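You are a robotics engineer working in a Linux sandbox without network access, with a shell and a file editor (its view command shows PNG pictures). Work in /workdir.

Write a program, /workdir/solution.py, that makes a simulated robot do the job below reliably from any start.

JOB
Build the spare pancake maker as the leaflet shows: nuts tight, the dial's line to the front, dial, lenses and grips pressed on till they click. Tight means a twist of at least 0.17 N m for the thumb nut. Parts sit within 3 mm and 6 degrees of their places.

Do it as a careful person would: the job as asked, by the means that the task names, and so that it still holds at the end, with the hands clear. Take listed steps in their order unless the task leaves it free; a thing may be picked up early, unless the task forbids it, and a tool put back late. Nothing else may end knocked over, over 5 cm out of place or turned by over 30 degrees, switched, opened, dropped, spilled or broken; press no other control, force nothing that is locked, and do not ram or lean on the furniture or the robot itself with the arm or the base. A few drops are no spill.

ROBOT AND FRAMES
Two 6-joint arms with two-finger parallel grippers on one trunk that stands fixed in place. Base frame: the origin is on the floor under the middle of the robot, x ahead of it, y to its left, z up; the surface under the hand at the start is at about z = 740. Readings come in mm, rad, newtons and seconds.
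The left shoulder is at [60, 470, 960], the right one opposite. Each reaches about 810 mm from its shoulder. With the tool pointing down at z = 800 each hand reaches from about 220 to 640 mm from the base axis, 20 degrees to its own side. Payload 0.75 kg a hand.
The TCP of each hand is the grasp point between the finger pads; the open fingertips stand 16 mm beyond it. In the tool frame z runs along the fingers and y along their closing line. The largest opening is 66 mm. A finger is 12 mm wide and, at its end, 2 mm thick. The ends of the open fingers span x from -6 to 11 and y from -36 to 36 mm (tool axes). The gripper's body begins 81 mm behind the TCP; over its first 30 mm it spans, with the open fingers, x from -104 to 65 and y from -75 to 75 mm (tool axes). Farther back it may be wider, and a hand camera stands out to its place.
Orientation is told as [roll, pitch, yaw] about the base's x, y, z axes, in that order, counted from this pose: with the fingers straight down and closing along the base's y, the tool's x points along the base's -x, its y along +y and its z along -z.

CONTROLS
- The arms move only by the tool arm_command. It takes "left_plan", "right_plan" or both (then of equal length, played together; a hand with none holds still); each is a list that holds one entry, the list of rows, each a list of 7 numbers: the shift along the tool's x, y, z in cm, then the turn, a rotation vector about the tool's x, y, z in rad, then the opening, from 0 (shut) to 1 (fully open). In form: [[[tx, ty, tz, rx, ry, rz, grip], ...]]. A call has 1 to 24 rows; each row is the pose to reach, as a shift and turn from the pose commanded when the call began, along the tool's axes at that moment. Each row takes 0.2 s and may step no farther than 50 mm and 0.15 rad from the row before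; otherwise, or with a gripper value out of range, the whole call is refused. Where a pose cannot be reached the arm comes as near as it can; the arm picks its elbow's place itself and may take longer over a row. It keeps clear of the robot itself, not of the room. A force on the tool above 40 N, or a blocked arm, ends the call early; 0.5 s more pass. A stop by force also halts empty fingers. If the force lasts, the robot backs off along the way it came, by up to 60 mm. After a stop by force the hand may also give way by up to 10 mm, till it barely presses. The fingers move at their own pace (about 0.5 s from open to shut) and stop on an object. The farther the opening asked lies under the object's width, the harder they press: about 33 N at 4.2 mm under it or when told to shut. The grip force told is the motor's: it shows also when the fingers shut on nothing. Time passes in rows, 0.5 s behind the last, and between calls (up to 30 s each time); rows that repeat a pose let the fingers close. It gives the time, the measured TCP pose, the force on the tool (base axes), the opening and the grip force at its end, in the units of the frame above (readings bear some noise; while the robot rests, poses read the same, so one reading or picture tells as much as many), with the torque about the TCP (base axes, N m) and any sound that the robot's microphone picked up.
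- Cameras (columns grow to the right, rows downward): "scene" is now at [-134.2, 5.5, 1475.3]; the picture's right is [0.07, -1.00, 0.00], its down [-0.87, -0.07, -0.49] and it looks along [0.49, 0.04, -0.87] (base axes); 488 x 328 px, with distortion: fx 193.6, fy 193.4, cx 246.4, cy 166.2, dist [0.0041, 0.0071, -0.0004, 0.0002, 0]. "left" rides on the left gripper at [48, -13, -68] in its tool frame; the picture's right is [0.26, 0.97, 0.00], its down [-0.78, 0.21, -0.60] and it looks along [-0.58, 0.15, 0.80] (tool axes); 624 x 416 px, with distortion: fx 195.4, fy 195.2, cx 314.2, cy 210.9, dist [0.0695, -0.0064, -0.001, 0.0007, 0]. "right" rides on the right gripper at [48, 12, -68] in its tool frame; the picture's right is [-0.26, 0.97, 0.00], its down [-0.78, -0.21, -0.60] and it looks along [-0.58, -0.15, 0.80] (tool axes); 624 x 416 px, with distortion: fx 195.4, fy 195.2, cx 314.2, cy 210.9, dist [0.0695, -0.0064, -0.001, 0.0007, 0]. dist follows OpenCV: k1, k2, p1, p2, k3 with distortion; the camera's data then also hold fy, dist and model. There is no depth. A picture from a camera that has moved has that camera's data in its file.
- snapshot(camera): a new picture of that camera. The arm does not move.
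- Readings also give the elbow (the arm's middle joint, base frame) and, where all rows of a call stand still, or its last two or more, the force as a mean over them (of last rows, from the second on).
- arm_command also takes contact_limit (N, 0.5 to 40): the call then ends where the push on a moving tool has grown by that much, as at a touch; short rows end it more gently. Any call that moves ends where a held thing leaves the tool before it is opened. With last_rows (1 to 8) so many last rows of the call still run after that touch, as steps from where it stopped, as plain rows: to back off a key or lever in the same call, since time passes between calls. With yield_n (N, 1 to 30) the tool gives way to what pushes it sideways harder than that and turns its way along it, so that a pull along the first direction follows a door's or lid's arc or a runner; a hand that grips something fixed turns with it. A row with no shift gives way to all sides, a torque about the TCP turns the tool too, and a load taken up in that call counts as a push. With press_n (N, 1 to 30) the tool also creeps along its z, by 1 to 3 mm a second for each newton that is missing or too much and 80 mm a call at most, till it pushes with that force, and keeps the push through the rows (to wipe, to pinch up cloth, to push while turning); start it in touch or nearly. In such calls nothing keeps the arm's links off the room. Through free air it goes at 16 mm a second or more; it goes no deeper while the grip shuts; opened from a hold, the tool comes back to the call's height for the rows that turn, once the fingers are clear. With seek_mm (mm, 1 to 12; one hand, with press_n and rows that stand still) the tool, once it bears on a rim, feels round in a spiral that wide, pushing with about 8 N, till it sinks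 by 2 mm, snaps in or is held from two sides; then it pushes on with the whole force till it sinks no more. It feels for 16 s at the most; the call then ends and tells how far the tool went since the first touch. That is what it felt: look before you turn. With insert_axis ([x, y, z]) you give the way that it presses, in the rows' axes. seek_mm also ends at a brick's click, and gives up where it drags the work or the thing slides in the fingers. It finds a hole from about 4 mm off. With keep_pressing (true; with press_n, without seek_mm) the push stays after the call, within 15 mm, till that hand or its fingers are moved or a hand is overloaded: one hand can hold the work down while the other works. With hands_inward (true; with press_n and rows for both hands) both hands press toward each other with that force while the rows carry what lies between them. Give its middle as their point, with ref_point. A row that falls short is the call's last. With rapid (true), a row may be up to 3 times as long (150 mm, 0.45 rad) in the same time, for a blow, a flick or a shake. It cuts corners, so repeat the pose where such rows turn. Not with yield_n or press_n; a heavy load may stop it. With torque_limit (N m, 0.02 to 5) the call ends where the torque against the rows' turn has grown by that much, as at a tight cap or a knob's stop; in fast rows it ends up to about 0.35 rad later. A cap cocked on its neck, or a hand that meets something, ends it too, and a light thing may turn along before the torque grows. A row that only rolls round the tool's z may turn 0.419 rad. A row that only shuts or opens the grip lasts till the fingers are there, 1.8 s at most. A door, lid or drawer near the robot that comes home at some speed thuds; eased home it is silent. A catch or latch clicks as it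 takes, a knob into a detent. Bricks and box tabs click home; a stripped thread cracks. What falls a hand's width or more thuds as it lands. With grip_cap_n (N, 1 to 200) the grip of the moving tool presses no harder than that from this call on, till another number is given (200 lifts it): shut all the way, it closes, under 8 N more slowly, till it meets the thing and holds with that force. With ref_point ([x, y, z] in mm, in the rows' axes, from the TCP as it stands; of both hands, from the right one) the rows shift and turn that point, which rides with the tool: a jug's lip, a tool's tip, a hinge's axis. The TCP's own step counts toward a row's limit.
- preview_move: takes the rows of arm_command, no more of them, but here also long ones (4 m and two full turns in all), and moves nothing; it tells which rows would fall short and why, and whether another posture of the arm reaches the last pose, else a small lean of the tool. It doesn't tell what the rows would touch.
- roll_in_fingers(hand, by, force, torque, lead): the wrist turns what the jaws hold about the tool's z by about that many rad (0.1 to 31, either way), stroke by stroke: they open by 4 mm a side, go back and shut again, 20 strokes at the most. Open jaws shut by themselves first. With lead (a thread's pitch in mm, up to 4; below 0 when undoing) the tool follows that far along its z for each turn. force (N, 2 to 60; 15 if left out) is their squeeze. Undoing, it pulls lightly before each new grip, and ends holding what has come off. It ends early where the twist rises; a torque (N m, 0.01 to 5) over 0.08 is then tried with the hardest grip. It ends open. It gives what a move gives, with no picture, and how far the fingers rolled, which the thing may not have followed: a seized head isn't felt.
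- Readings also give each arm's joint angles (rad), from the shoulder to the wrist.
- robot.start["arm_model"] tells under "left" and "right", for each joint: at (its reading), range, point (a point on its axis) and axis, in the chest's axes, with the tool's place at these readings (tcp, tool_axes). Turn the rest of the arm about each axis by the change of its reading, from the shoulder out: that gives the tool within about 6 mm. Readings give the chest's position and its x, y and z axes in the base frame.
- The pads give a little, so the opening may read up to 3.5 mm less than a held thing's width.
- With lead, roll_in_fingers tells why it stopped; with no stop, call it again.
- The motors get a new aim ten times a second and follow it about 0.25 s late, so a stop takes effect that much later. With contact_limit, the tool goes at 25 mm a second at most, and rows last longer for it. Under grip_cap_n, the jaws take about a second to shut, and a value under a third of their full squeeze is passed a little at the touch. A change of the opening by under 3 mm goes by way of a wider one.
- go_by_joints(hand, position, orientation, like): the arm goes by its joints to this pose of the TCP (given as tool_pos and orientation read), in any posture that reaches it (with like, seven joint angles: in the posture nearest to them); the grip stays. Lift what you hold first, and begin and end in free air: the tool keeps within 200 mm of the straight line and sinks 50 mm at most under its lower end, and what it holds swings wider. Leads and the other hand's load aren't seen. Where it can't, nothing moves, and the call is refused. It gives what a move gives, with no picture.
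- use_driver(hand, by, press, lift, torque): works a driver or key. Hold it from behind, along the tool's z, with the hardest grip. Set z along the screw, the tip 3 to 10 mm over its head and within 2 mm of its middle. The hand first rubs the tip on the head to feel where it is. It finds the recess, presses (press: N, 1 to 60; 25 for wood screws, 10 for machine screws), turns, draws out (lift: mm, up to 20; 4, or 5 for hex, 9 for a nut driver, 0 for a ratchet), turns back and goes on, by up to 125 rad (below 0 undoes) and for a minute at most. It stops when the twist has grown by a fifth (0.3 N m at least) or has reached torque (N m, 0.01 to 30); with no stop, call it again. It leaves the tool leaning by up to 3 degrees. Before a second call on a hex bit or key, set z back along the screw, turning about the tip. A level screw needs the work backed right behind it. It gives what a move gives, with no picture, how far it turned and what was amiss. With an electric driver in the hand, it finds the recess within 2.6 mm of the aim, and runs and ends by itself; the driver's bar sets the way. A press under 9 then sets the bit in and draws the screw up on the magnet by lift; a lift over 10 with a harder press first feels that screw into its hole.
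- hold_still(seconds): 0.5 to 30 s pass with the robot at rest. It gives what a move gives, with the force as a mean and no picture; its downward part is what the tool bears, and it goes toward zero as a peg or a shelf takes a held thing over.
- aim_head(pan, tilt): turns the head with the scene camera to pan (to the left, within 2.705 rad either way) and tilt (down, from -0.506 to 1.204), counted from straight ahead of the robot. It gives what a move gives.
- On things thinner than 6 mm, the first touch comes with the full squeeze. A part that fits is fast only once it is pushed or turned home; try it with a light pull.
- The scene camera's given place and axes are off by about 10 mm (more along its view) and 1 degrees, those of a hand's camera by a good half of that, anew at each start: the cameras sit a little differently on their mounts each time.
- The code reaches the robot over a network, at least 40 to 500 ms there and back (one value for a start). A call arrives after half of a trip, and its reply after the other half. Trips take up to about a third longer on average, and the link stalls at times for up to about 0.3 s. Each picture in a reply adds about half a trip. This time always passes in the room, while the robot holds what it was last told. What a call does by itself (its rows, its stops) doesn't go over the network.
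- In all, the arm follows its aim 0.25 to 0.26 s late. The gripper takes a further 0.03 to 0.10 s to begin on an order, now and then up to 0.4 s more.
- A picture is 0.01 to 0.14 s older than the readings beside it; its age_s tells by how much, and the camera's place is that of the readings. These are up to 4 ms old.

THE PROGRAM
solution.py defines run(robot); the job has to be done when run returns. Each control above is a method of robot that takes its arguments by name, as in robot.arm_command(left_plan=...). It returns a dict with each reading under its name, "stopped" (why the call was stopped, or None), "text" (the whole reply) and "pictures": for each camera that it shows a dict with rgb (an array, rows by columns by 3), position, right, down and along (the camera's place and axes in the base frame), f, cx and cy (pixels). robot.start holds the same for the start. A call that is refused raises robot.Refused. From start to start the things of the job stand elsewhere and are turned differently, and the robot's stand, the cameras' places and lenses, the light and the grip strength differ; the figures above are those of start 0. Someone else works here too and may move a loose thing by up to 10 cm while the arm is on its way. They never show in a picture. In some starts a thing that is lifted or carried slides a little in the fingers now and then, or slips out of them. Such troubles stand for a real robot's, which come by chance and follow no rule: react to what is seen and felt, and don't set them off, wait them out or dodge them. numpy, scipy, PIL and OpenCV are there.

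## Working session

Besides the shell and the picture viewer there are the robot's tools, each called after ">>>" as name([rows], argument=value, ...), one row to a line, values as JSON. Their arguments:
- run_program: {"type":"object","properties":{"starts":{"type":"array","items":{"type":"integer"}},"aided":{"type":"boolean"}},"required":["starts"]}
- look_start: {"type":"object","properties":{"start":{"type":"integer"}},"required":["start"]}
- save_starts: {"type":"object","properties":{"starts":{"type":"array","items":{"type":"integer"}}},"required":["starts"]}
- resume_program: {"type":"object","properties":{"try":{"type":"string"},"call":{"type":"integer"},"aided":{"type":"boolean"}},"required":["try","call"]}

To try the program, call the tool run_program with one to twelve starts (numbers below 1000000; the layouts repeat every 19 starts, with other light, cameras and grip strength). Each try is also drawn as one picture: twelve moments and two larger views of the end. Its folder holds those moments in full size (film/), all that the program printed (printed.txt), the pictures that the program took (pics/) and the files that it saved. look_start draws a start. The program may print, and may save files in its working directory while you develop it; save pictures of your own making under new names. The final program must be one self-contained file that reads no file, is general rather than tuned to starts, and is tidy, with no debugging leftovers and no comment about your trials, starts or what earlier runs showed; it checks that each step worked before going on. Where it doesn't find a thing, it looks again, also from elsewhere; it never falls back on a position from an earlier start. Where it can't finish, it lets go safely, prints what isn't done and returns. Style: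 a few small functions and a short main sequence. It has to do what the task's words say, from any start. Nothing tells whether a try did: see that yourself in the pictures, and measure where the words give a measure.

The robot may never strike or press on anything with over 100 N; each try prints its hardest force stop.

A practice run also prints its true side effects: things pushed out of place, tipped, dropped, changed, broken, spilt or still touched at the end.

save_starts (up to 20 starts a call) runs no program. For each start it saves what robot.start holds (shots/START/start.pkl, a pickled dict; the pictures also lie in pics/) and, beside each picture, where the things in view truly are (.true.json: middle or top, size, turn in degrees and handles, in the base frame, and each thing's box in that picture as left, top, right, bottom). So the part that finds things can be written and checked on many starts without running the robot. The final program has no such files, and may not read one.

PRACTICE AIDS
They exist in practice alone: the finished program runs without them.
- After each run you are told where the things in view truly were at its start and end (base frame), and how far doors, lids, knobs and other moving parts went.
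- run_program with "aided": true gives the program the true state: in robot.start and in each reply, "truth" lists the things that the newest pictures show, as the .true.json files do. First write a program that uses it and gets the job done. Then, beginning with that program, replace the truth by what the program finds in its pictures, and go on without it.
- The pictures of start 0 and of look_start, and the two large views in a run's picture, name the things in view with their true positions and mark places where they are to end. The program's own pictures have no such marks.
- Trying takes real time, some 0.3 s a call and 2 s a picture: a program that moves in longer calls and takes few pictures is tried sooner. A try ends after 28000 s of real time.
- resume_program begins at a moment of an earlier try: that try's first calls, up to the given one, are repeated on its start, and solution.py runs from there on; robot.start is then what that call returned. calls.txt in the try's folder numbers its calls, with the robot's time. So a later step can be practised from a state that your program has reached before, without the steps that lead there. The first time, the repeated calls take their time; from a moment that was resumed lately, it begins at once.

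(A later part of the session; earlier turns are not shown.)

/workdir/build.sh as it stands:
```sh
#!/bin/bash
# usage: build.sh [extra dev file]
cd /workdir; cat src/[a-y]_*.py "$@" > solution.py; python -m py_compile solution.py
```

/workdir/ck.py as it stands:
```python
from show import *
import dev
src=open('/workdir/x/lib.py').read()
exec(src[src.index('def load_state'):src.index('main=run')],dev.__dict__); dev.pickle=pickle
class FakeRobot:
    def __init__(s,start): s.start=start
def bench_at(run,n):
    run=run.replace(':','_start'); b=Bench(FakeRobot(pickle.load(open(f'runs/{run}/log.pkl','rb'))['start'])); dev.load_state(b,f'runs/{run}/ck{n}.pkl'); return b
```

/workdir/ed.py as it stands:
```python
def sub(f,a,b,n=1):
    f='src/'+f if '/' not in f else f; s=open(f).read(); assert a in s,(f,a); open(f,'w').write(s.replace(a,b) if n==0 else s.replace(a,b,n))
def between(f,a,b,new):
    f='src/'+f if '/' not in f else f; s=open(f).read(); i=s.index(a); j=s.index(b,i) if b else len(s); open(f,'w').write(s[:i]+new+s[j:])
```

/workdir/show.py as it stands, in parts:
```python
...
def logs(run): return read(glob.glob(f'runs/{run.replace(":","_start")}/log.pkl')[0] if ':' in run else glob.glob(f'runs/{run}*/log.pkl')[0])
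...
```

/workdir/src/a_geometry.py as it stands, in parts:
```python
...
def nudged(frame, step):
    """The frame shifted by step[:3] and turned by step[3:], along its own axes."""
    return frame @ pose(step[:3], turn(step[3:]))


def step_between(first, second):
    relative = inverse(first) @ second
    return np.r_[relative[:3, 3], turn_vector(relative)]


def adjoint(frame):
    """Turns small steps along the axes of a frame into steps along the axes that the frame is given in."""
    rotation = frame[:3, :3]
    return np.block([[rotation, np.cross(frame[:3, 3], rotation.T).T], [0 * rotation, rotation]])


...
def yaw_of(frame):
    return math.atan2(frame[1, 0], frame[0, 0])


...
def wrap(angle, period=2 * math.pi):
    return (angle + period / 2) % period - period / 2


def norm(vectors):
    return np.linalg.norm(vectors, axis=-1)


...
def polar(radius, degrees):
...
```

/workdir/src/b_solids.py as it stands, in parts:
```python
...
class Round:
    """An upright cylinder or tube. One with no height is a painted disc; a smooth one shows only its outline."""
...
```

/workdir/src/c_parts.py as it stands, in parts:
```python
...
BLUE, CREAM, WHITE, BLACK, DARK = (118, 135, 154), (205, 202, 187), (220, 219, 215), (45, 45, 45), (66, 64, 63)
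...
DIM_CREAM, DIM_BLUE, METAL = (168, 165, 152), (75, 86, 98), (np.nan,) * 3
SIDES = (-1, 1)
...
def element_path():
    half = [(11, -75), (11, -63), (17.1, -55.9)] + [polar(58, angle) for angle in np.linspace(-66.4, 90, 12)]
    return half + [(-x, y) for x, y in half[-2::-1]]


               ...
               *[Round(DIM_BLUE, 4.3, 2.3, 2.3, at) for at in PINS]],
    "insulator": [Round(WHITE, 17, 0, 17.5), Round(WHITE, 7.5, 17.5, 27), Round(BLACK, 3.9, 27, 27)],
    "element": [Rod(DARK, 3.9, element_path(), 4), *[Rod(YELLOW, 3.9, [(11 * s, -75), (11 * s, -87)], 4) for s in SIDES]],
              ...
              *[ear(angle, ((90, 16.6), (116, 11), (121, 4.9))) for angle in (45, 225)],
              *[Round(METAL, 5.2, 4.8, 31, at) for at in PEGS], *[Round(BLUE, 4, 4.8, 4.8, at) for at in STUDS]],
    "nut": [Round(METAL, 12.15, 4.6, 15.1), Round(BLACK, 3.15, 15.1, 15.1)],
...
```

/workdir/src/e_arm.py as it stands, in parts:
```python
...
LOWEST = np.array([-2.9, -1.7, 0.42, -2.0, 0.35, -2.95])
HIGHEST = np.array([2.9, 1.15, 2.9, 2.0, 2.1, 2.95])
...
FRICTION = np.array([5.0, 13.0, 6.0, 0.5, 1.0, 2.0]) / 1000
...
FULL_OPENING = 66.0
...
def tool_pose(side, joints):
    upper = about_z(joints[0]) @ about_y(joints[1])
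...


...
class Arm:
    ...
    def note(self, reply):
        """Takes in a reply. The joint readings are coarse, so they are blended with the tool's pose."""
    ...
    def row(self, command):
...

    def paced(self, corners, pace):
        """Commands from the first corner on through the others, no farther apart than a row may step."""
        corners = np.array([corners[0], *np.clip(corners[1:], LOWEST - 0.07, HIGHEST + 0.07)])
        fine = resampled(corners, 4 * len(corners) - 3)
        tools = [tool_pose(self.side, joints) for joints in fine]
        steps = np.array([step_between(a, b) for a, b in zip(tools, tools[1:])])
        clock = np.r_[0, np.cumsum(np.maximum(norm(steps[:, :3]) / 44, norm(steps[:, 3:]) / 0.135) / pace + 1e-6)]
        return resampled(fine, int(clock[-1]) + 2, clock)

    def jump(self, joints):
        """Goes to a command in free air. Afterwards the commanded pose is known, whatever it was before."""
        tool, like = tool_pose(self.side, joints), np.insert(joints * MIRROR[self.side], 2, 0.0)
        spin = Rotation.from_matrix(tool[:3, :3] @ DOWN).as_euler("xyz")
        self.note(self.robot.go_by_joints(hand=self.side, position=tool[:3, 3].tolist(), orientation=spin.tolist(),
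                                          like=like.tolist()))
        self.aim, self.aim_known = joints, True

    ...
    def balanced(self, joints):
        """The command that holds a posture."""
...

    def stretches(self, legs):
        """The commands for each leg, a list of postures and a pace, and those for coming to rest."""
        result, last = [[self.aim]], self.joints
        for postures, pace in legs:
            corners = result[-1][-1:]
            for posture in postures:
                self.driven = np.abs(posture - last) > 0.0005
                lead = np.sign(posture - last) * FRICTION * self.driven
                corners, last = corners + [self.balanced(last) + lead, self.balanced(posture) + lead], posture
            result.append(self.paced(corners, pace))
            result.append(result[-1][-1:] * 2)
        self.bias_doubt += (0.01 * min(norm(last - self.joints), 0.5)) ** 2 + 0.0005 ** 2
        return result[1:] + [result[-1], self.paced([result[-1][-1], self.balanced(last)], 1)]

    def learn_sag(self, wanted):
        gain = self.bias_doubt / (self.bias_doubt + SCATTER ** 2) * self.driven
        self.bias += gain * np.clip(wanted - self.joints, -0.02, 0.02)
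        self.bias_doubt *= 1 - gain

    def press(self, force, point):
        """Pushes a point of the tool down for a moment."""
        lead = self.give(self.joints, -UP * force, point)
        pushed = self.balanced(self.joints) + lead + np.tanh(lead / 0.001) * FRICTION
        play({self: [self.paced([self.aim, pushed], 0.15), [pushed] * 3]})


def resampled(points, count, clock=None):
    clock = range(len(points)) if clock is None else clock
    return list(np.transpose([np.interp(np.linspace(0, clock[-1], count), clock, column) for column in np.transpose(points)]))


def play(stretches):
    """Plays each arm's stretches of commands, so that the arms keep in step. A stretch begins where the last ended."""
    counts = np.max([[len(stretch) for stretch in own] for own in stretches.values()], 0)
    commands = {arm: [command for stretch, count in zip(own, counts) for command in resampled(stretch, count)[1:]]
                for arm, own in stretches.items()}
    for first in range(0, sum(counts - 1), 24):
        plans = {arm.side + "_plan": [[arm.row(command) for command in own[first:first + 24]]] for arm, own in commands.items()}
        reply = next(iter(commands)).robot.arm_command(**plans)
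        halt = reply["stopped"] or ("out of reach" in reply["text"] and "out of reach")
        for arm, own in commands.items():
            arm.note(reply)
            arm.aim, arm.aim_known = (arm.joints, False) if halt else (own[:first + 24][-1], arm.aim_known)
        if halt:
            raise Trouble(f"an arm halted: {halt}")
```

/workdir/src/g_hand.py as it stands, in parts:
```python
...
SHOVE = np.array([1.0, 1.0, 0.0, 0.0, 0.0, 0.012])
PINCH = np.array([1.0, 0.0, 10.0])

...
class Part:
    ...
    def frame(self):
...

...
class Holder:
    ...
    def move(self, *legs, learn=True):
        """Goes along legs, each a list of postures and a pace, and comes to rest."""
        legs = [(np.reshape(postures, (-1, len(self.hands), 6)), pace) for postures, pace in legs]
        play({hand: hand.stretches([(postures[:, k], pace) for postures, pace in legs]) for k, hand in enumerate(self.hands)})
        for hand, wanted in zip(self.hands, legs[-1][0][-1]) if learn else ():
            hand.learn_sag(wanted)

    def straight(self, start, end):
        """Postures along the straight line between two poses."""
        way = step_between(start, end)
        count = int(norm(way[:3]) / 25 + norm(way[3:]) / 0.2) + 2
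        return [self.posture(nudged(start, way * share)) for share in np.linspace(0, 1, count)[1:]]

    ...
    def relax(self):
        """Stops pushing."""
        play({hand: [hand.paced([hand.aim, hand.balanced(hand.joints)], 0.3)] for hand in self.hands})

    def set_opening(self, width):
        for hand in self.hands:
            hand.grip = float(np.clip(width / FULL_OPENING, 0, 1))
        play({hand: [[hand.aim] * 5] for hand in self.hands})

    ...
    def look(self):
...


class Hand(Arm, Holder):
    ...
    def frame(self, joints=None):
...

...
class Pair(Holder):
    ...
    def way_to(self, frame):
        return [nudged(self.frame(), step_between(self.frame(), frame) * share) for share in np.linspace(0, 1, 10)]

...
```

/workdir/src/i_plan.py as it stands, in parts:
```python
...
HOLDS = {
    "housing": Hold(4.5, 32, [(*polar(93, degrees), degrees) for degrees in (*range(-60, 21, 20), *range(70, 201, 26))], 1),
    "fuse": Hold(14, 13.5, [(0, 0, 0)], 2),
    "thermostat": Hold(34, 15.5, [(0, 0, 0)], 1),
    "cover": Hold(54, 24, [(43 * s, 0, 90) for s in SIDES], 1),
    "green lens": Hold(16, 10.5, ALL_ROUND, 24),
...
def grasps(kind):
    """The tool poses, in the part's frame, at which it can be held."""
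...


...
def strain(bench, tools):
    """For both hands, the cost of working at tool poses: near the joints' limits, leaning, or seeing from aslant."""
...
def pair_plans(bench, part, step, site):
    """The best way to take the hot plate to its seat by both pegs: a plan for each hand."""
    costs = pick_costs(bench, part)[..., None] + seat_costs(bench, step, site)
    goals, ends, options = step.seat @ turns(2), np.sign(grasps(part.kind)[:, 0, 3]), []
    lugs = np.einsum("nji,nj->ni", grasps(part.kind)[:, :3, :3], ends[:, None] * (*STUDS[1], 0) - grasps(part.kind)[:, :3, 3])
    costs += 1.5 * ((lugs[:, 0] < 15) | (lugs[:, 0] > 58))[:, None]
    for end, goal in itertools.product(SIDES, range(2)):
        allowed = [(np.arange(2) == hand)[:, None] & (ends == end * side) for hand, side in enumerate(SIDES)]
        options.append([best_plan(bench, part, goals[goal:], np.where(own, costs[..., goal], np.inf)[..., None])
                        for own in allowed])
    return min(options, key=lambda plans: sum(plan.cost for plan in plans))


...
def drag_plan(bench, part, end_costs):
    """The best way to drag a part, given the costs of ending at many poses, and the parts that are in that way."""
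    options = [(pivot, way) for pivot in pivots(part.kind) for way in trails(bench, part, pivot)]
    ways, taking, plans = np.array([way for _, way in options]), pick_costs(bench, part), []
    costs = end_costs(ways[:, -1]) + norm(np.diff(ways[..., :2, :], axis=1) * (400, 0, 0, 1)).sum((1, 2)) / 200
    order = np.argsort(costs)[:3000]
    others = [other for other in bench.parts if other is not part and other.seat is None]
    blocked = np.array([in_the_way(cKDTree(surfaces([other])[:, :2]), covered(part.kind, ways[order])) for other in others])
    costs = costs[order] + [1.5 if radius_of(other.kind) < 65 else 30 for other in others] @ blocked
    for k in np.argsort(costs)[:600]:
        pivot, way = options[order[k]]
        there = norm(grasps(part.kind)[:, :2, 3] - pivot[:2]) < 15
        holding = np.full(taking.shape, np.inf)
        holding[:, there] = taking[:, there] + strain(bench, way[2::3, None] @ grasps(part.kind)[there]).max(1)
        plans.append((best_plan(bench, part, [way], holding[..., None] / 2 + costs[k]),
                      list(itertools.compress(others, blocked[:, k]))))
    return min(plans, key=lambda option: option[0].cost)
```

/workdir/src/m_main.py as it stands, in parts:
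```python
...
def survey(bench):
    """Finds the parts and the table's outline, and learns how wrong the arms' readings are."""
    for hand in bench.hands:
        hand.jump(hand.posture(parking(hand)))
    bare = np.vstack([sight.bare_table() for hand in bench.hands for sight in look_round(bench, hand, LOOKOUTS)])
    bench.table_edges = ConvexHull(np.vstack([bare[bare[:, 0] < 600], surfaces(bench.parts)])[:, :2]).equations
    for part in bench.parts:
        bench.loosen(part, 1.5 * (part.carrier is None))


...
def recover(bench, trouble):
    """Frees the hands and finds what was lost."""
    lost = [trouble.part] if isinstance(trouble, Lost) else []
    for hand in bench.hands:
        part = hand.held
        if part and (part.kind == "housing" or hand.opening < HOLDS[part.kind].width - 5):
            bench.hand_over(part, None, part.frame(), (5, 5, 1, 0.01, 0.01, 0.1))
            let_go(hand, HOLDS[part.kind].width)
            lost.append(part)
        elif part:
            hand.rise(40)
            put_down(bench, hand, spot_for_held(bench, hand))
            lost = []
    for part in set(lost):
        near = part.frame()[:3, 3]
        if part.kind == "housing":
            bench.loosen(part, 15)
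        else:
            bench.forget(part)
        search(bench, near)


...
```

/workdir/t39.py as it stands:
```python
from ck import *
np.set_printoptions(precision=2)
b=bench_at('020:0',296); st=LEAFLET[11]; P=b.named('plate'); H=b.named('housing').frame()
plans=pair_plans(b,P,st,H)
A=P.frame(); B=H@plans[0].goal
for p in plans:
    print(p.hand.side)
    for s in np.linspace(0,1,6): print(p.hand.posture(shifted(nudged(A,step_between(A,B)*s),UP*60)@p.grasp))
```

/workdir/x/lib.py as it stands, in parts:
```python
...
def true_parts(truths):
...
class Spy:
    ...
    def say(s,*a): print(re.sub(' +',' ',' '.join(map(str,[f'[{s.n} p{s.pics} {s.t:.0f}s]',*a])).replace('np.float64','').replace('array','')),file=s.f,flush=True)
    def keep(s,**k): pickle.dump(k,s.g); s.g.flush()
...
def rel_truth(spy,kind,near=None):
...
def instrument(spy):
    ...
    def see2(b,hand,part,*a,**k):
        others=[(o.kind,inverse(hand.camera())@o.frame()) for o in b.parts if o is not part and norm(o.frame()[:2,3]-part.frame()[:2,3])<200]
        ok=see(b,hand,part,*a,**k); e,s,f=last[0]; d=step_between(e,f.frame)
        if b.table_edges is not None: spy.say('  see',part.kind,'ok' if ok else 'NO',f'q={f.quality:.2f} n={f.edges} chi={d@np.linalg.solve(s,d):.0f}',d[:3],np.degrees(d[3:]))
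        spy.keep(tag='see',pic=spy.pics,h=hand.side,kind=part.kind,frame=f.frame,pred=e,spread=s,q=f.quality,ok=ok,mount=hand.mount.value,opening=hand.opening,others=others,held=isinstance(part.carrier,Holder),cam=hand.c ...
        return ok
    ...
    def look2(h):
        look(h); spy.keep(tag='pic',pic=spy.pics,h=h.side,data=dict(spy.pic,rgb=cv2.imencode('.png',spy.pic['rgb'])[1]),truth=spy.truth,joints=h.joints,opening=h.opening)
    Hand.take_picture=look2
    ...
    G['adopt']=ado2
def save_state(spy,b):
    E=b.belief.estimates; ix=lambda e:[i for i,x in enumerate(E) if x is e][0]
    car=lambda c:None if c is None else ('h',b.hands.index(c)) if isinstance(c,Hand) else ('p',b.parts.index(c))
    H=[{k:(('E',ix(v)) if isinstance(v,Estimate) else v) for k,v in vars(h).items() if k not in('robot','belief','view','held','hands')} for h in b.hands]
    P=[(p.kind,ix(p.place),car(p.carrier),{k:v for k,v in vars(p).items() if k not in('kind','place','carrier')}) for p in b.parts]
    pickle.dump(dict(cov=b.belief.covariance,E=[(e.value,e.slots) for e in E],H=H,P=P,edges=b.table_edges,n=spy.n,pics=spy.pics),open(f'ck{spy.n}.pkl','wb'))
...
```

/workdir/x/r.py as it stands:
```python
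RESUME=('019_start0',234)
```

```bash
cd /workdir && export OMP_NUM_THREADS=1 && python - <<'E'
from ed import *
between('e_arm.py','    def paced(self','    def jump(','')
between('e_arm.py','    def stretches(self','    def learn_sag','''    def course(self, legs):
        """The commands for legs, each a list of postures and a pace, and those for coming to rest."""
        course, last = [], self.joints
        for postures, pace in legs:
            commands = []
            for posture in postures:
                self.driven = np.abs(posture - last) > 0.0005
                lead = np.sign(posture - last) * FRICTION * self.driven
                commands, last = commands + [self.balanced(last) + lead, self.balanced(posture) + lead], posture
            course += [(commands, pace), *dwell(commands[-1], 1)]
        self.bias_doubt += (0.01 * min(norm(last - self.joints), 0.5)) ** 2 + 0.0005 ** 2
        return course + [course[-1], ([self.balanced(last)], 1)]

''')
sub('e_arm.py',"play({self: [self.paced([self.aim, pushed], 0.15), [pushed] * 3]})","play({self: [([pushed], 0.15), *dwell(pushed, 2)]})")
between('e_arm.py','def resampled(','        reply = next(iter','''def dwell(command, rows):
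    return [([command], 1)] * rows


def resampled(points, count, clock=None):
    clock = range(len(points)) if clock is None else clock
    return list(np.transpose([np.interp(np.linspace(0, clock[-1], count), clock, column) for column in np.transpose(points)]))


def rows_needed(side, commands):
    """How many rows each step between commands takes at full pace."""
    tools = [tool_pose(side, joints) for joints in commands]
    steps = np.array([step_between(a, b) for a, b in zip(tools, tools[1:])])
    return np.maximum(norm(steps[:, :3]) / 44, norm(steps[:, 3:]) / 0.135) + 1e-6


def play(courses):
    """Plays each arm's course, a list of legs with their commands and pace, so that the arms keep in step."""
    commands = {arm: [arm.aim] for arm in courses}
    for legs in zip(*courses.values()):
        fine = {arm: resampled([commands[arm][-1], *np.clip(corners, LOWEST - 0.07, HIGHEST + 0.07)], 4 * len(corners) + 1)
                for arm, (corners, _) in zip(courses, legs)}
        clock = np.r_[0, np.cumsum(np.max([rows_needed(arm.side, own) for arm, own in fine.items()], 0)) / legs[0][1]]
        for arm, own in fine.items():
            commands[arm] += resampled(own, int(clock[-1]) + 2, clock)[1:]
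    for first in range(1, len(next(iter(commands.values()))), 24):
        plans = {arm.side + "_plan": [[arm.row(command) for command in own[first:first + 24]]] for arm, own in commands.items()}
''')
sub('g_hand.py','hand.stretches(','hand.course(')
sub('g_hand.py','[hand.paced([hand.aim, hand.balanced(hand.joints)], 0.3)]','[([hand.balanced(hand.joints)], 0.3)]')
sub('g_hand.py','[[hand.aim] * 5]','dwell(hand.aim, 4)')
sub('g_hand.py','''        return [nudged(self.frame(), step_between(self.frame(), frame) * share) for share in np.linspace(0, 1, 10)]''','''        return between(self.frame(), frame, 10)''')
sub('g_hand.py','''        return [self.posture(nudged(start, way * share)) for share in np.linspace(0, 1, count)[1:]]''','''        return [self.posture(frame) for frame in between(start, end, count)[1:]]''')
sub('a_geometry.py','def adjoint(','''def between(start, end, count):
    return np.array([nudged(start, step_between(start, end) * share) for share in np.linspace(0, 1, count)])


def adjoint(''')
sub('i_plan.py','''    for end, goal in itertools.product(SIDES, range(2)):
''','''    for goal in range(2):
        way = between(part.frame(), site @ goals[goal], 12)[1:-1, None] @ grasps(part.kind)
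        costs[..., goal] += strain(bench, way).max(1) / 4
    for end, goal in itertools.product(SIDES, range(2)):
''')
sub('i_plan.py','way[2::3, None]','way[1:, None]')
sub('c_parts.py','Round(METAL, 5.2, 4.8, 31, at)','Round(METAL, 5.35, 4.8, 31, at)'); sub('c_parts.py','Round(BLUE, 4, 4.8, 4.8, at)','Round(METAL, 4.2, 4.8, 4.8, at)')
sub('c_parts.py','[Round(WHITE, 17, 0, 17.5), Round(WHITE, 7.5, 17.5, 27)','[Round(WHITE, 17, 0, 17.8), Round(WHITE, 7.5, 17.8, 27)')
sub('c_parts.py','(17.1, -55.9)] + [polar(58, angle)','(18.2, -54.9)] + [polar(57.8, angle)')
L='x/lib.py'
sub(L,"spy.keep(tag='see',pic=spy.pics,","spy.keep(tag='see',pic=hand.view.number,"); sub(L,"look(h); spy.keep(","look(h); h.view.number=spy.pics; spy.keep(")
sub(L,"def save_state(spy,b):\n","def save_state(spy,b):\n    if any(isinstance(p.carrier,Holder) for p in b.parts): return\n")
E
sed -i 's/^def between(/def between_(/; ' /dev/null; python t39.py; grep -n "paced\|stretches" src/*.py; python t20.py 0 3 8 10 16
```

```text
left
[-0.68  0.92  0.91 -0.06  1.07  0.04]
[-0.64  0.85  1.01 -0.14  1.05  0.39]
[-0.63  0.82  1.03 -0.21  1.09  0.71]
[-0.63  0.82  1.02 -0.26  1.16  1.  ]
[-0.65  0.81  0.99 -0.28  1.24  1.25]
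[-0.7   0.8   0.98 -0.29  1.32  1.48]
right
[ 0.64  0.93  0.88 -0.21  1.27 -1.95]
[ 0.76  0.79  1.12 -0.24  1.27 -1.53]
[ 0.89  0.73  1.2  -0.22  1.34 -1.13]
[ 1.01  0.73  1.18 -0.16  1.44 -0.75]
[ 1.13  0.78  1.05 -0.08  1.57 -0.38]
[ 1.22  0.89  0.81  0.    1.72 -0.02]
src/b_solids.py:7:def spaced(length):
src/b_solids.py:14:    share = spaced(norm(end - start))
src/b_solids.py:19:    angle = 2 * math.pi * spaced(max(2 * math.pi * radius, 32))
0 Rth5 Rgr4 Rnu4 [HO r 404,60,-80>-146 c16] fu4 th3 co3 gr3 re3 di2 sh2 in4 Rin5 in3 in4 el3 Rgr4 Rnu4 [PL r 404,-177,96>137 c13] pl7/2 nu2 nu2 gr2 gr2 10s
3 fu5 th4 co3 gr3 re3 di2 sh3 Rnu4 Rgr5 Rnu4 [HO l 332,30,-178>-166 c14] in2 in4 in3 el3 Rnu4 [PL r 396,-180,-166>148 c11] pl5/6 nu2 nu2 gr2 gr1 8s
8 Rfu10 fu5 Rin4 Rre5 Rgr6 Rnu4 Rgr5 Rnu20 [HO l 353,81,-2>-20 c22] th4 co3 gr3 re3 di2 sh2 in2 in4 in4 el3 [HO l 326,79,-20>-2 c8] [PL r 505,-111,-98>-77 c9] pl5/2 nu2 Rnu4^ nu2 gr2 gr5 14s
10 fu4 th3 co3 gr3 re3 di2 sh4 Rnu4 Rnu3 [HO r 300,-13,-91>-170 c14] in2 in2 in6 el3 [PL r 512,-27,-74>-96 c7] pl4/2 nu2 nu2 gr2 gr1 10s
16 fu5 th4 co3 Rin5 Rre4 Rgr5 [HO l 418,149,-88>-153 c19] gr3 re3 di2 sh3 in2 in8 Rin8 in4 el4 Rnu21 Rgr6 [PL r 463,-105,76>112 c9] pl3/4 nu3 Rnu4 nu2 gr1 gr3 13ssed: couldn't edit /dev/null: not a regular file
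```

```bash
cd /workdir && export OMP_NUM_THREADS=1 && python - <<'E'
from ed import *
sub('g_hand.py','PINCH = np.array([1.0, 0.0, 10.0])','PINCH = np.array([0.0, 0.0, 10.0])')
sub('m_main.py','''    for hand in bench.hands:
        part = hand.held
        if part and (part.kind == "housing" or hand.opening < HOLDS[part.kind].width - 5):''','''    for part in [part for part in bench.parts if isinstance(part.carrier, Holder)]:
        hand = part.carrier
        if min(one.opening for one in hand.hands) < HOLDS[part.kind].width - 5:''')
sub('m_main.py','        elif part:\n','        else:\n')
E
cat > x/e8.py <<'E'
def tweak(spy,G):
    rec=G['recover']; n=[0]
    def rec3(b,t):
        n[0]+=1
        if n[0]>1 or any(isinstance(p.carrier,Pair) for p in b.parts): raise SystemError('too many troubles')
        rec(b,t)
    G['recover']=rec3
    G['FIRST']=6
    def screw(bench,hand):
        hand.press(3,PINCH)
        for k in range(6):
            hand.look(); spy.say('nut truth',rel_truth(spy,'nut',np.array([0,0,50])),[(t['centre'],t['foot_top_z'],t['yaw']) for t in spy.truth if t['name']=='thumb nut'],hand.frame()[:3,3],hand.joints*57.3)
            reply=bench.robot.roll_in_fingers(hand=hand.side,by=6.3,force=15,torque=0.25,lead=1.5)
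            spy.say(reply['text'],{k:v for k,v in reply.items() if not k.startswith(('left','right','text','chest','head'))})
            hand.note(reply); hand.aim,hand.aim_known,hand.grip=hand.joints,False,hand.opening/FULL_OPENING
            if reply['stopped'] or 'tight' in reply['text']: break
    G['screw_down']=screw
E
./build.sh x/lib.py x/e8.py x/r.py
```

```text
(no output)
```

>>> resume_program(try="019_start0", call=234, aided=true)

```text
start 0: the program ran to its end; ended at 686 s after 169 calls; force stops 0; side effects: pm plate is still touched; picture: runs/021_start0/film.png
truly, at the start (base frame, mm): pancake maker housing middle [508.0, -20.0, 769.0], turned -80.0 degrees; thermostat middle [377.0, 190.0, 760.0], turned -145.0 degrees; heat fuse middle [557.0, 317.0, 748.0], turned -18.0 degrees; control cover middle [313.0, 360.0, 758.0], turned 109.0 degrees; heat shield middle [543.0, 201.0, 752.0], turned -102.0 degrees; insulator middle [464.0, -252.0, 753.0], turned 27.0 degrees; insulator middle [383.0, -213.0, 753.0], turned 105.0 degrees; insulator middle [309.0, -55.0, 753.0], turned 167.0 degrees; heating element middle [467.0, 440.0, 764.0], turned -107.0 degrees; hot plate middle [634.0, -365.0, 755.0], turned 96.0 degrees; heat dial middle [318.0, 266.0, 748.0], turned -73.0 degrees; red lens middle [422.0, 257.0, 748.0], turned -8.0 degrees; green lens middle [303.0, 167.0, 748.0], turned -110.0 degrees; thumb nut middle [322.0, 124.0, 747.0], turned 114.0 degrees; handle grip middle [404.0, -276.0, 757.0], turned -100.0 degrees; thumb nut middle [438.0, -196.0, 747.0], turned -64.0 degrees
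truly, at the end (base frame, mm): pancake maker housing middle [344.0, 11.0, 769.0], turned 12.0 degrees; heat fuse middle [557.0, 317.0, 748.0], turned -18.0 degrees; control cover middle [313.0, 360.0, 758.0], turned 109.0 degrees; heat shield middle [338.0, 42.0, 762.0], turned -108.0 degrees; hot plate middle [338.0, 39.0, 814.0], turned 12.0 degrees; heat dial middle [318.0, 266.0, 748.0], turned -73.0 degrees; red lens middle [422.0, 257.0, 748.0], turned -8.0 degrees; green lens middle [303.0, 167.0, 748.0], turned -110.0 degrees; thumb nut middle [455.0, 194.0, 747.0], turned 114.0 degrees; handle grip middle [404.0, -276.0, 757.0], turned -100.0 degrees; thumb nut middle [438.0, -196.0, 747.0], turned -64.0 degrees; handle grip middle [280.0, -243.0, 757.0], turned -63.0 degrees; leaflet middle [767.0, 142.0, 873.0], turned -89.0 degrees; element rest middle [479.0, 436.0, 750.0], turned -107.0 degrees
the plate does not go in
CRASH SystemError('too many troubles')
```

```bash
cd /workdir; awk '/== fit_part/{f=1} f' runs/021_start0/trace.txt | cut -c1-220 | head -75
```

```text
[297 p67 530s] == fit_part ('plate', 'left', 4.0, ([544.3, -28.8, 740. ]), '->', ([ 0., 0., 42.]), 'lean', 14) ('plate', 'right', 3.9, ([544.3, -28.8, 740. ]), '->', ([ 0., 0., 42.]), 'lean', 14)
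[297 p67 530s] - pick
[297 p67 530s] - grasp
[297 p67 530s] - park
[301 p68 542s] see plate ok q=0.77 n=382 chi=6 [ 0.3 -2.1 1. ] [-0.1 -0. 0. ]
[302 p68 544s] settle 1 [ 6.4 1.6 -27.6] -> [-1.1 -0.1 0.4] [0.2 0.2 0.1] bias [-2.2 -4.2 4.8 1.6 -6.6 -1.2]
[303 p69 544s] see plate ok q=0.73 n=260 chi=4 [ 0.3 -0.6 0.4] [-0. -0.1 0. ]
[303 p69 544s] settle 0 [-0.8 0.2 -1.2] -> [-0.8 0.2 -1.2] [0.2 0.2 0.1] bias [-2.2 -4.2 4.8 1.6 -6.6 -1.2]
[307 p69 550s] settle 3 [ 1.8 1. -1. ] -> [ 0.5 -0.6 0.7] [-0.5 0.2 0.1] bias [-0.8 -1.4 3.3 1. -3.5 -2. ]
[308 p69 552s] opening 11.3
[308 p69 552s] - grasp
[311 p70 558s] see plate NO q=0.68 n=387 chi=42 [ 2.7 5.7 -0.5] [ 0.4 -0.1 -0. ]
[311 p70 558s] see plate ok q=0.68 n=387 chi=9 [ 2.7 5.7 -0.8] [ 0.1 -0. -0. ]
[312 p70 561s] settle 1 [ -2.9 -0.6 -33.6] -> [ 0.9 -0.5 -0.1] [ 0. -0.3 -0.2] bias [ 0.9 0.2 0. -0.6 -1.8 -0.4]
[313 p71 561s] see plate ok q=0.72 n=383 chi=2 [-0.1 0.5 -0.2] [-0.2 -0.1 0. ]
[313 p71 561s] settle 0 [ 0.4 -0.8 -2.3] -> [ 0.4 -0.8 -2.3] [ 0.1 -0.4 -0.2] bias [ 0.9 0.2 0. -0.6 -1.8 -0.4]
[314 p71 563s] settle 0 [ 0.2 -0.4 0.2] -> [ 0.2 -0.4 0.2] [ 0.1 -0.2 -0.2] bias [ 0.9 -1.3 2.1 -1.2 -3.6 1.3]
[315 p71 565s] opening 11.3
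[318 p73 567s] see plate NO q=0.58 n=192 chi=63 [-1.7 -5.6 0.6] [0.2 0. 0.1]
[318 p73 567s] see plate ok q=0.74 n=274 chi=1 [ 0.3 -0.1 -0.6] [-0.5 0.2 0. ]
[318 p73 567s] in hand [ 1.8 4.9 1.3 -0.2 0.7 -0.1] 11.3
[318 p73 567s] in hand [ 0.6 0.5 -0.1 -0.3 -0.2 -0.2] 11.3
[318 p73 567s] - lower
[320 p73 578s] - check_view
[322 p75 578s] see housing ok q=0.69 n=180 chi=19 [-3.6 -1. 1. ] [0.1 0. 0. ]
[322 p75 578s] see housing NO q=0.62 n=518 chi=28 [ 0.2 4.7 -0.3] [ 0.2 -0.1 -0.1]
[322 p75 578s] see plate NO q=0.67 n=184 chi=52 [-1. -4.9 0.4] [-0.2 -0.5 -0.5]
[322 p75 578s] see plate ok q=0.68 n=278 chi=2 [-0.6 -0.7 -0.2] [-0.5 -0.1 -0.3]
[322 p75 578s] at [ 2.3 0.9 83.5] -0.5 0.6 truth (([ 1.7, -4.8, 83. ]), 0, 1)
[326 p75 586s] settle 4 [ -2. -1.4 -23.5] -> [1.2 1. 1.2] [ 0.2 0.2 -0.1] bias [-4.9 -0.5 3.5 5.1 -1.9 -2. ] [-2.7 1.5 5.2 -2.5 -2.6 -0. ]
[326 p75 586s] - check_view
[328 p77 586s] see housing ok q=0.72 n=206 chi=1 [ 0.2 -0.3 0.1] [ 0. -0.1 0. ]
[328 p77 586s] see housing NO q=0.59 n=533 chi=39 [ 0.5 4.7 -0.5] [ 0.3 -0.1 -0.1]
[328 p77 586s] see plate NO q=0.62 n=187 chi=54 [-0.8 -4.3 1. ] [ 0.3 -0.3 -0.3]
[328 p77 586s] see plate ok q=0.73 n=275 chi=2 [-0.3 -0.1 -0.4] [ 0.3 0.2 -0. ]
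[328 p77 586s] at [-1.5 -0.5 58.6] 0.1 0.0 truth (([-1.6, -6.1, 59. ]), 1, 0)
[330 p77 590s] settle 2 [1.4 0.8 0.9] -> [ 0.3 -0.3 1.5] [-0.3 0.3 0.1] bias [-4.9 -1.5 3.5 4.6 -1.4 -2.7] [-3.9 1.1 3.2 -1.6 -1.7 -1.6]
[331 p77 592s] TAP [ 0.4 -0. 0.2]
[335 p77 597s] settle 4 [ 0.4 -0. 3.2] -> [-0. 0.5 1.1] [ 0.2 0.5 -0.3] bias [-4.9 -4.7 3.5 2.7 0.9 -1.6] [-4.9 -3.5 3.2 -2.3 -0.7 -0.3]
[335 p77 597s] - check_view
[337 p79 597s] see housing ok q=0.79 n=194 chi=1 [ 0.1 -0.2 0.1] [-0. -0.1 -0.1]
[337 p79 597s] see housing NO q=0.58 n=534 chi=52 [ 1. 5.2 -0.4] [ 0.4 -0.1 0. ]
[337 p79 597s] see plate NO q=0.58 n=189 chi=48 [-0.6 -3.8 1.1] [ 0.2 -0.4 -0.3]
[337 p79 597s] see plate ok q=0.72 n=273 chi=2 [ 0.1 0.3 -0.1] [ 0.3 -0. 0.1]
[337 p79 597s] at [-0. -0.2 58.7] 0.4 0.4 truth (([-0.7, -6.3, 59. ]), 1, 0)
[337 p79 597s] settle 0 [0. 0.2 0.8] -> [0. 0.2 0.8] [-0. 0.4 -0.4] bias [-4.9 -4.7 3.5 2.7 0.9 -1.6] [-4.9 -3.5 3.2 -2.3 -0.7 -0.3]
[338 p79 601s] TAP [1.1 0.1 0.2]
[341 p79 605s] settle 3 [1.1 0.1 3.2] -> [-0.3 -0.4 0.1] [ 0.3 -0.3 -0.3] bias [-6.5 -3.1 3.5 3.5 1.3 -1.7] [-5.3 0.8 0.9 -3.2 -1.6 -0.4]
[341 p79 605s] - check_view
[343 p81 605s] see housing ok q=0.77 n=189 chi=1 [ 0.1 0.2 -0.2] [ 0. -0.1 0. ]
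[343 p81 605s] see housing NO q=0.59 n=543 chi=39 [ 1. 4.6 -0.4] [ 0.3 -0.1 0. ]
[343 p81 605s] see plate NO q=0.50 n=202 chi=70 [-1.3 -5.3 -0.5] [ 0. -0.5 -0.1]
[343 p81 605s] see plate ok q=0.70 n=277 chi=0 [-0.1 -0.1 -0.1] [-0.1 0. -0. ]
[343 p81 605s] at [ 0.4 0. 59.9] 0.2 0.5 truth (([-0.5, -5.3, 60. ]), 1, 1)
[345 p81 610s] settle 2 [-0.5 -1.2 -0.4] -> [-1.2 -0.2 0.8] [ 0.2 0.5 -0.2] bias [-8.7 -1.4 1.9 2.5 0.7 -0.6] [-5.3 -2.3 3.5 -3. -2.3 -0.6]
[346 p81 611s] TAP [-0.7 0.5 0.1]
[350 p81 617s] settle 4 [-0.6 1.6 3.1] -> [ 0.1 -0.4 0.1] [0.1 0.3 0. ] bias [-8.7 -4.2 3.4 1.8 1.5 0.6] [-6.6 -6.6 3.5 -3.6 -2.5 -0.6]
[350 p81 617s] - check_view
[352 p83 617s] see housing ok q=0.81 n=195 chi=1 [-0.2 0.1 -0.1] [ 0. -0.1 -0. ]
[352 p83 617s] see housing NO q=0.59 n=545 chi=42 [ 1.4 4.7 -0.4] [ 0.4 -0.1 0. ]
[352 p83 617s] see plate NO q=0.63 n=192 chi=57 [-1.1 -4.7 1. ] [ 0.2 0. -0.2]
[352 p83 617s] see plate ok q=0.70 n=277 chi=0 [ 0. -0.1 -0.1] [-0. 0. -0.]
[352 p83 617s] at [ 0.3 0.3 59.9] -0.0 0.3 truth (([-0.5, -5.3, 61. ]), 0, 0)
[352 p83 617s] settle 0 [-0.1 0.7 -0.4] -> [-0.1 0.7 -0.4] [0.2 0.3 0. ] bias [-8.7 -4.2 3.4 1.8 1.5 0.6] [-6.6 -6.6 3.5 -3.6 -2.5 -0.6]
[353 p83 620s] TAP [0.7 0.4 0. ]
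[354 p83 622s] settle 1 [ 0.6 -0.7 3. ] -> [-0.7 -0.6 0.2] [ 0. 0.3 -0. ] bias [-9.7 -5. 5.1 2. 0.6 0.4] [-6.6 -6.8 3.5 -4.1 -1.8 0. ]
[354 p83 622s] - check_view
[356 p85 622s] see housing ok q=0.78 n=193 chi=1 [-0. -0.2 0. ] [-0. -0.1 0. ]
[356 p85 622s] see housing NO q=0.36 n=553 chi=29 [ 2. 3.5 -0.5] [ 0.4 -0.1 -0.2]
[356 p85 622s] see plate NO q=0.59 n=188 chi=49 [-1. -4.3 1.3] [ 0.2 -0.1 -0.3]
[356 p85 622s] see plate ok q=0.69 n=275 chi=2 [ 0.1 0.2 -0.2] [0.3 0. 0.1]
[356 p85 622s] at [ 0.9 0.7 59.6] 0.1 0.3 truth (([-0.5, -5.3, 60. ]), 0, 0)
[358 p85 627s] settle 2 [ 0.4 -1. -0.1] -> [ 0.8 -0. -0.3] [ 0.2 -0.5 -0. ] bias [-9.7 -4.8 5.1 1.1 0.8 1. ] [-7.8 -5. 2.8 -4.3 -3.8 0.4]
[359 p85 628s] TAP [ 0.7 -0.4 -0.1]
[360 p85 630s] settle 1 [-0.4 -0.3 2.9] -> [-0.1 0.8 0.6] [ 0.4 0.3 -0.1] bias [-9.7 -5. 5.1 1.4 1.5 1.2] [-7.8 -5.3 2.8 -4.3 -4.1 0.9]
```

```bash
cd /workdir && export OMP_NUM_THREADS=1 && cat > t40.py <<'E'
from ck import *
np.set_printoptions(precision=1,suppress=True,linewidth=200)
for run,n in [('019:0',30),('019:3',30),('019:10',30),('018:7',None),('018:0',None)]:
    if n is None: n=min(int(f.split('ck')[-1][:-4]) for f in glob.glob(f'runs/{run.replace(":","_start")}/ck*.pkl') or ['ck0.pkl'])
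    if not n: continue
    b=bench_at(run,n); T=true_parts(logs(run)[0]['start']['truth']); print(run)
    for p in sorted(b.parts,key=lambda p:p.frame()[1,3]):
        c=[F for k,F in T if k==p.kind]
        if c: F=min(c,key=lambda F:norm(F[:3,3]-p.frame()[:3,3])); print('  ',p.kind.ljust(11),F[:2,3],(p.frame()-F)[:3,3],np.sqrt(np.diag(b.belief.covariance)[p.place.slots][:3]))
    for h in b.hands: print(h.side,np.degrees(h.offsets.value),np.degrees(np.sqrt(np.diag(b.belief.covariance)[h.offsets.slots])).round(2),h.stand.value[:3,3],h.mount.value[:3,3])
E
python t40.py
```

```text
019:0
   plate       [ 634. -365.] [13.8  9.9 -0.3] [2.  2.3 0.3]
   grip        [ 404. -276.] [12.   7.2  0.6] [2.1 1.8 0.2]
   insulator   [ 464. -252.] [11.5  8.1  0.1] [2.1 1.9 0.2]
   grip        [ 404. -276.] [-111.2   38.4    0. ] [2.1 1.8 0.2]
   insulator   [ 383. -213.] [12.1  7.  -0.1] [2.  1.8 0.2]
   nut         [ 438. -196.] [10.9  7.9 -0.2] [2.  1.8 0.2]
   insulator   [309. -55.] [10.   5.9 -0.2] [1.9 1.8 0.2]
   housing     [539.5 -14.4] [ 8.4  8.6 -0.1] [1.9 1.9 0.2]
   nut         [322. 124.] [7.2 5.3 0. ] [1.9 1.8 0.2]
   green lens  [303. 167.] [6.1 5.7 0.1] [1.9 1.8 0.2]
   thermostat  [375.  192.9] [5.5 5.8 0.1] [1.8 1.9 0.2]
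   shield      [543. 201.] [5.5 9.  0.3] [1.9 2.  0.2]
   red lens    [422. 257.] [ 4.3  7.2 -0.1] [2.  1.8 0.2]
   dial        [318. 266.] [ 4.5  5.3 -0.1] [1.8 2.  0.2]
   fuse        [557. 317.] [ 3.8  8.8 -0. ] [2.1 1.9 0.3]
   cover       [313. 360.] [3.  5.7 0.2] [1.9 2.  0.2]
   element     [479.  436.3] [ 2.8  8.3 -0.1] [1.8 2.3 0.2]
left [-0.1 -0.2 -0.6  3.   1.2 -0.8] [0.2 0.2 0.3 0.1 0.2 0.2] [ 1.  -0.4 -4.2] [ 49.9  -7.9 -76.9]
right [ 0.9 -0.3  0.2 -0.8 -2.3 -1.8] [0.2 0.2 0.3 0.1 0.3 0.2] [ 5.2  3.1 -1.5] [ 49.8  14.2 -74.9]
019:3
   plate       [ 532. -282.] [11.   3.8 -0.5] [2.2 1.7 0.2]
   insulator   [ 336. -265.] [10.8  3.   0.2] [2.1 1.7 0.2]
   grip        [297. -63.] [ -1.5 -84.8   0.1] [2.  1.7 0.3]
   insulator   [ 388. -104.] [10.   3.3  0.5] [1.9 1.7 0.2]
   grip        [297. -63.] [10.4  3.7  0.1] [1.9 1.7 0.2]
   nut         [315.  30.] [ 9.7  3.5 -0.3] [1.8 1.7 0.2]
   housing     [451.1  39. ] [ 8.8  4.6 -0.2] [1.8 1.7 0.2]
   insulator   [ 388. -104.] [151.9 206.3   0. ] [1.8 1.8 0.3]
   nut         [284. 107.] [10.1  3.5 -0.2] [1.8 1.7 0.2]
   red lens    [279. 241.] [ 9.2  3.1 -0.1] [1.7 1.7 0.3]
   green lens  [355. 247.] [ 9.9  3.5 -0. ] [1.7 1.7 0.2]
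   dial        [441. 252.] [ 9.7  3.5 -0.1] [1.7 1.7 0.2]
   shield      [576. 321.] [8.9 3.5 0.2] [1.7 1.9 0.3]
   cover       [296. 353.] [9.5 3.1 0.3] [1.7 1.8 0.2]
   thermostat  [318.2 445.5] [10.1  3.7  0.3] [1.9 1.7 0.3]
   fuse        [385. 524.] [9.7 3.5 0. ] [2.  1.7 0.3]
   element     [504.5 532.9] [ 9.4  4.2 -0.1] [1.8 1.9 0.3]
left [ 1.9 -0.7 -0.1 -4.9  0.2  0.5] [0.2 0.2 0.4 0.1 0.3 0.2] [ 6.5  5.1 -3.4] [ 45.2 -10.2 -71.1]
right [ 1.1  0.4 -0.3 -3.2  0.2 -1. ] [0.2 0.2 0.3 0.1 0.2 0.2] [8.2 3.8 0.5] [ 40.6   6.6 -61.7]
019:10
   plate       [ 542. -364.] [ 1.6 -1.3 -0.5] [2.  2.8 0.3]
   grip        [ 370. -207.] [-82.3  -5.6   0.2] [2.4 1.9 0.3]
   grip        [ 370. -207.] [ 1.6 -0.2  0.7] [2.3 1.9 0.2]
   insulator   [ 505. -167.] [ 1.7 -0.9  0.2] [2.3 2.1 0.2]
   insulator   [ 370. -132.] [ 1.8 -0.4 -0.1] [2.2 1.9 0.2]
   insulator   [ 582. -107.] [ 1.9 -1.6  0.1] [2.2 2.3 0.3]
   nut         [295. -98.] [ 2.4  0.6 -0.4] [2.2 1.9 0.2]
   nut         [298.  26.] [ 2.3 -1.  -0. ] [2.1 1.9 0.2]
   housing     [497.   35.4] [ 2.  -1.1 -0.2] [2.1 2.1 0.2]
   green lens  [284.  84.] [ 2.5 -0.1 -0.1] [2.1 1.9 0.2]
   red lens    [278. 152.] [ 2.8 -0.8 -0. ] [2.1 1.9 0.3]
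   dial        [329. 176.] [ 2.4 -0.8  0.1] [2.1 1.9 0.2]
   thermostat  [387.8 185.7] [ 1.9 -0.3  0.1] [2.1 1.9 0.2]
   shield      [537. 257.] [ 2.7 -0.8  0. ] [2.  2.3 0.2]
   cover       [330. 290.] [ 2.7 -0.2  0.4] [2.2 1.9 0.2]
   fuse        [417. 384.] [ 2.2 -0.1 -0.1] [2.2 2.1 0.2]
   element     [550.1 438. ] [ 3.1 -0.5 -0.2] [2.  2.5 0.2]
left [-0.7  0.2 -1.   1.8  0.2  4. ] [0.2 0.2 0.3 0.1 0.2 0.2] [-2.4 -0.2 -2.9] [ 42.7 -11.9 -72.2]
right [-0.4  0.2 -0.6  0.2  2.9  1.5] [0.2 0.2 0.3 0.1 0.3 0.2] [ 5.3  0.8 -1.3] [ 44.7  14.4 -60.1]
018:7
   insulator   [ 378. -396.] [-5.3 -1.4  0.2] [1.7 1.  0.2]
   plate       [ 557. -320.] [-6.  -1.7 -0.9] [1.6 1.1 0.2]
   insulator   [ 321. -283.] [-5.8 -2.2  0.4] [1.5 0.9 0.2]
   insulator   [ 633. -172.] [-6.4 -1.3  0.5] [1.3 1.4 0.3]
   grip        [272. -89.] [ 26.  -67.1   0.2] [1.2 0.9 0.2]
   grip        [272. -89.] [-6.  -3.2 -0.3] [1.1 0.9 0.2]
   nut         [294. -38.] [-5.7 -2.2  0.2] [1.1 0.9 0.2]
   housing     [531.9 -22.2] [-7.1 -1.9 -0.6] [1.1 1.1 0.1]
   nut         [331.  27.] [-6.5 -2.9 -0.1] [1.1 0.9 0.2]
   fuse        [366. 116.] [-6.3 -2.7 -0. ] [1.1 0.9 0.1]
   red lens    [272. 137.] [-6.4 -2.8 -0. ] [1.1 0.9 0.3]
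   green lens  [393. 175.] [-7.  -3.   0.2] [1.1 0.9 0.2]
   dial        [307. 206.] [-6.9 -3.1 -0. ] [1.1 1.  0.2]
   shield      [581. 225.] [-6.9 -2.7  0.6] [1.1 1.3 0.2]
   thermostat  [384.1 245.3] [-6.3 -2.8 -0.7] [1.2 0.9 0.2]
   cover       [310. 353.] [-6.8 -3.1  1.3] [0.9 1.4 0.2]
   element     [512.5 412.3] [-6.8 -1.7 -0.7] [1.1 1.5 0.2]
left [-0.1 -0.3 -0.   0.3  2.8  1.5] [0.2 0.1 0.2 0.1 0.2 0.1] [ 1.5 -1.5 -2.2] [ 41.5  -5.6 -61. ]
right [-0.3 -0.5  0.5  1.3 -1.8 -0.4] [0.2 0.2 0.2 0.1 0.2 0.1] [-11.2  -2.7  -0.9] [ 47.    9.2 -78. ]
018:0
   plate       [ 634. -365.] [ 6.9  6.6 -0.3] [1.9 2.1 0.3]
   grip        [ 404. -276.] [5.6 4.4 0.4] [1.9 1.8 0.2]
   insulator   [ 464. -252.] [ 4.9  5.2 -0.1] [1.9 1.8 0.2]
   grip        [ 404. -276.] [-117.9   35.7    0.1] [1.9 1.7 0.3]
   insulator   [ 383. -213.] [ 5.4  4.4 -0. ] [1.9 1.7 0.2]
   nut         [ 438. -196.] [4.2 4.9 0. ] [1.9 1.8 0.2]
   insulator   [309. -55.] [ 3.3  3.3 -0.2] [1.8 1.7 0.2]
   housing     [539.5 -14.4] [ 1.5  5.3 -0.2] [1.8 1.8 0.2]
   nut         [322. 124.] [1.1 2.4 0.1] [1.8 1.7 0.2]
   green lens  [303. 167.] [0.  2.7 0.1] [1.8 1.7 0.2]
   thermostat  [375.  192.9] [-0.6  2.8 -0.5] [1.7 1.8 0.2]
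   shield      [543. 201.] [-0.4  5.2  0.6] [1.7 1.9 0.2]
   red lens    [422. 257.] [-1.5  3.8 -0.1] [1.8 1.7 0.2]
   dial        [318. 266.] [-1.2  2.2 -0.3] [1.8 1.8 0.2]
   fuse        [557. 317.] [-2.   4.8 -0.1] [2.  1.8 0.3]
   cover       [313. 360.] [-2.2  2.8  1. ] [1.8 1.9 0.2]
   element     [479.  436.3] [-2.4  4.6 -0.4] [1.7 2.1 0.2]
left [-0.3 -0.2 -0.5  3.   1.1 -0.8] [0.2 0.2 0.3 0.1 0.2 0.2] [-3.6 -1.9 -4.4] [ 49.9  -7.9 -76.9]
right [ 0.8 -0.1 -0.1 -0.8 -1.9 -1.8] [0.2 0.2 0.4 0.1 0.3 0.2] [-1.6  1.4 -1.1] [ 49.8  14.2 -75. ]
```

```bash
cd /workdir && export OMP_NUM_THREADS=1 && cat > t41.py <<'E'
from mods import *
np.set_printoptions(precision=1,suppress=True,linewidth=200)
for run in sys.argv[1:]:
  L=logs(run)
  for e in L:
    if e['tag']=='see' and e['kind'] in('plate','housing') and e['q']>0.55 and e['pic']<80:
        p=[x for x in L if x['tag']=='pic' and x['pic']==e['pic']][0]
        T=[F for k,F in true_parts(p['truth']) if k==e['kind']]
        if T and norm(e['frame'][:3,3])<330: 
            W=e['cam']@e['frame']; print(run,e['pic'],e['h'][0],e['kind'][:5],e['ok'],'truth',T[0][:3,3],'err',(W-T[0])[:3,3],round(math.degrees(wrap(yaw_of(W)-yaw_of(T[0]),math.pi)),1),'q',np.degrees(p['joints']).round(),e['mount'][:3,3])
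E
python t41.py 021:0
```

```text
021:0 62 l housi True truth [337.2 -16.1 740. ] err [12.4  6.2 -0.2] 0.5 q [-51.  37.  76.  -3.  66. -27.] [ 50.   -7.8 -77. ]
021:0 63 l housi True truth [337.2 -16.1 740. ] err [12.6  6.1 -0.2] 0.5 q [-51.  41.  76.  -3.  62. -27.] [ 50.   -7.8 -77. ]
021:0 64 l housi True truth [337.3  42.3 740. ] err [12.7  5.7 -0. ] 1.1 q [-48.  29.  96.  -2.  54. -37.] [ 50.   -7.7 -77. ]
021:0 65 r plate True truth [ 634. -365.  740.] err [14.6  9.8 -0.5] 1.1 q [-2. 49. 60.  3. 60. -7.] [ 49.9  14.  -74.9]
021:0 66 r plate True truth [ 634. -365.  740.] err [14.6  9.7 -0.5] 1.1 q [-2. 51. 61.  3. 56. -7.] [ 49.9  14.  -74.9]
021:0 67 r plate True truth [532. -38. 740.] err [12.3  9.2  0. ] 1.3 q [36. 51. 58. -9. 63. 47.] [ 49.9  14.  -74.9]
021:0 68 l plate True truth [532. -38. 740.] err [13.2  9.2  0.1] 1.2 q [-42.  51.  56.   2.  61. -21.] [ 50.   -7.7 -77. ]
021:0 69 l plate True truth [532. -38. 740.] err [13.3  9.3  0.1] 1.2 q [-41.  53.  57.   3.  56. -21.] [ 50.   -7.7 -77. ]
021:0 70 r plate False truth [532. -38. 740.] err [ 7.3 11.1 -0.5] 1.2 q [  37.   53.   51.  -12.   72. -115.] [ 49.9  14.  -74.9]
021:0 70 r plate True truth [532. -38. 740.] err [ 7.9 11.   0. ] 1.2 q [  37.   53.   51.  -12.   72. -115.] [ 49.9  14.  -74.9]
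021:0 71 r plate True truth [532. -38. 740.] err [ 7.5 10.8  0. ] 1.1 q [  37.   55.   54.  -12.   67. -114.] [ 49.9  14.  -74.9]
021:0 72 l plate False truth [533. -38. 764.] err [12.   9.4  1.8] 0.4 q [-41.  54.  57.   3.  57. -22.] [ 50.   -7.7 -77. ]
021:0 73 r plate True truth [533. -38. 764.] err [ 6.3 10.5  0.6] 0.3 q [  37.   55.   55.  -13.   67. -114.] [ 49.9  14.  -74.9]
021:0 74 l housi True truth [337.3  42.3 740. ] err [11.   5.1  0. ] 1.1 q [-41.  45.  62. -16.  67.  71.] [ 50.   -7.7 -77.1]
021:0 75 r housi False truth [337.3  42.3 740. ] err [10.1  9.6 -0.2] 1.0 q [70. 51. 50.  0. 94. -1.] [ 49.9  14.  -74.9]
021:0 74 l plate False truth [340.  38. 823.] err [10.5  6.   1.2] 0.4 q [-41.  45.  62. -16.  67.  71.] [ 50.   -7.7 -77.1]
021:0 75 r plate True truth [340.  38. 823.] err [10.3 10.5  0.6] 0.6 q [70. 51. 50.  0. 94. -1.] [ 49.9  14.  -74.9]
021:0 76 l housi True truth [337.3  42.3 740. ] err [11.   4.8  0. ] 1.1 q [-41.  47.  63. -16.  65.  71.] [ 50.   -7.7 -77.1]
021:0 77 r housi False truth [337.3  42.3 740. ] err [10.4  9.5 -0.5] 1.0 q [70. 52. 53.  1. 91. -1.] [ 49.9  14.  -74.9]
021:0 76 l plate False truth [337.  36. 799.] err [10.2  5.8  0.7] -0.0 q [-41.  47.  63. -16.  65.  71.] [ 50.   -7.7 -77.1]
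021:0 77 r plate True truth [337.  36. 799.] err [ 9.9 10.2 -0.3] 0.2 q [70. 52. 53.  1. 91. -1.] [ 49.9  14.  -74.9]
021:0 78 l housi True truth [337.3  42.3 740. ] err [10.9  4.6  0.1] 1.0 q [-41.  46.  64. -16.  64.  71.] [ 50.   -7.7 -77.1]
021:0 79 r housi False truth [337.3  42.3 740. ] err [10.7  9.9 -0.4] 1.1 q [70. 52. 53.  0. 91. -1.] [ 49.9  14.  -74.9]
021:0 78 l plate False truth [338.  36. 799.] err [10.5  6.6  0.9] 0.1 q [-41.  46.  64. -16.  64.  71.] [ 50.   -7.7 -77.1]
021:0 79 r plate True truth [338.  36. 799.] err [10.3 10.7 -0.3] 0.5 q [70. 52. 53.  0. 91. -1.] [ 49.9  14.  -74.9]
```

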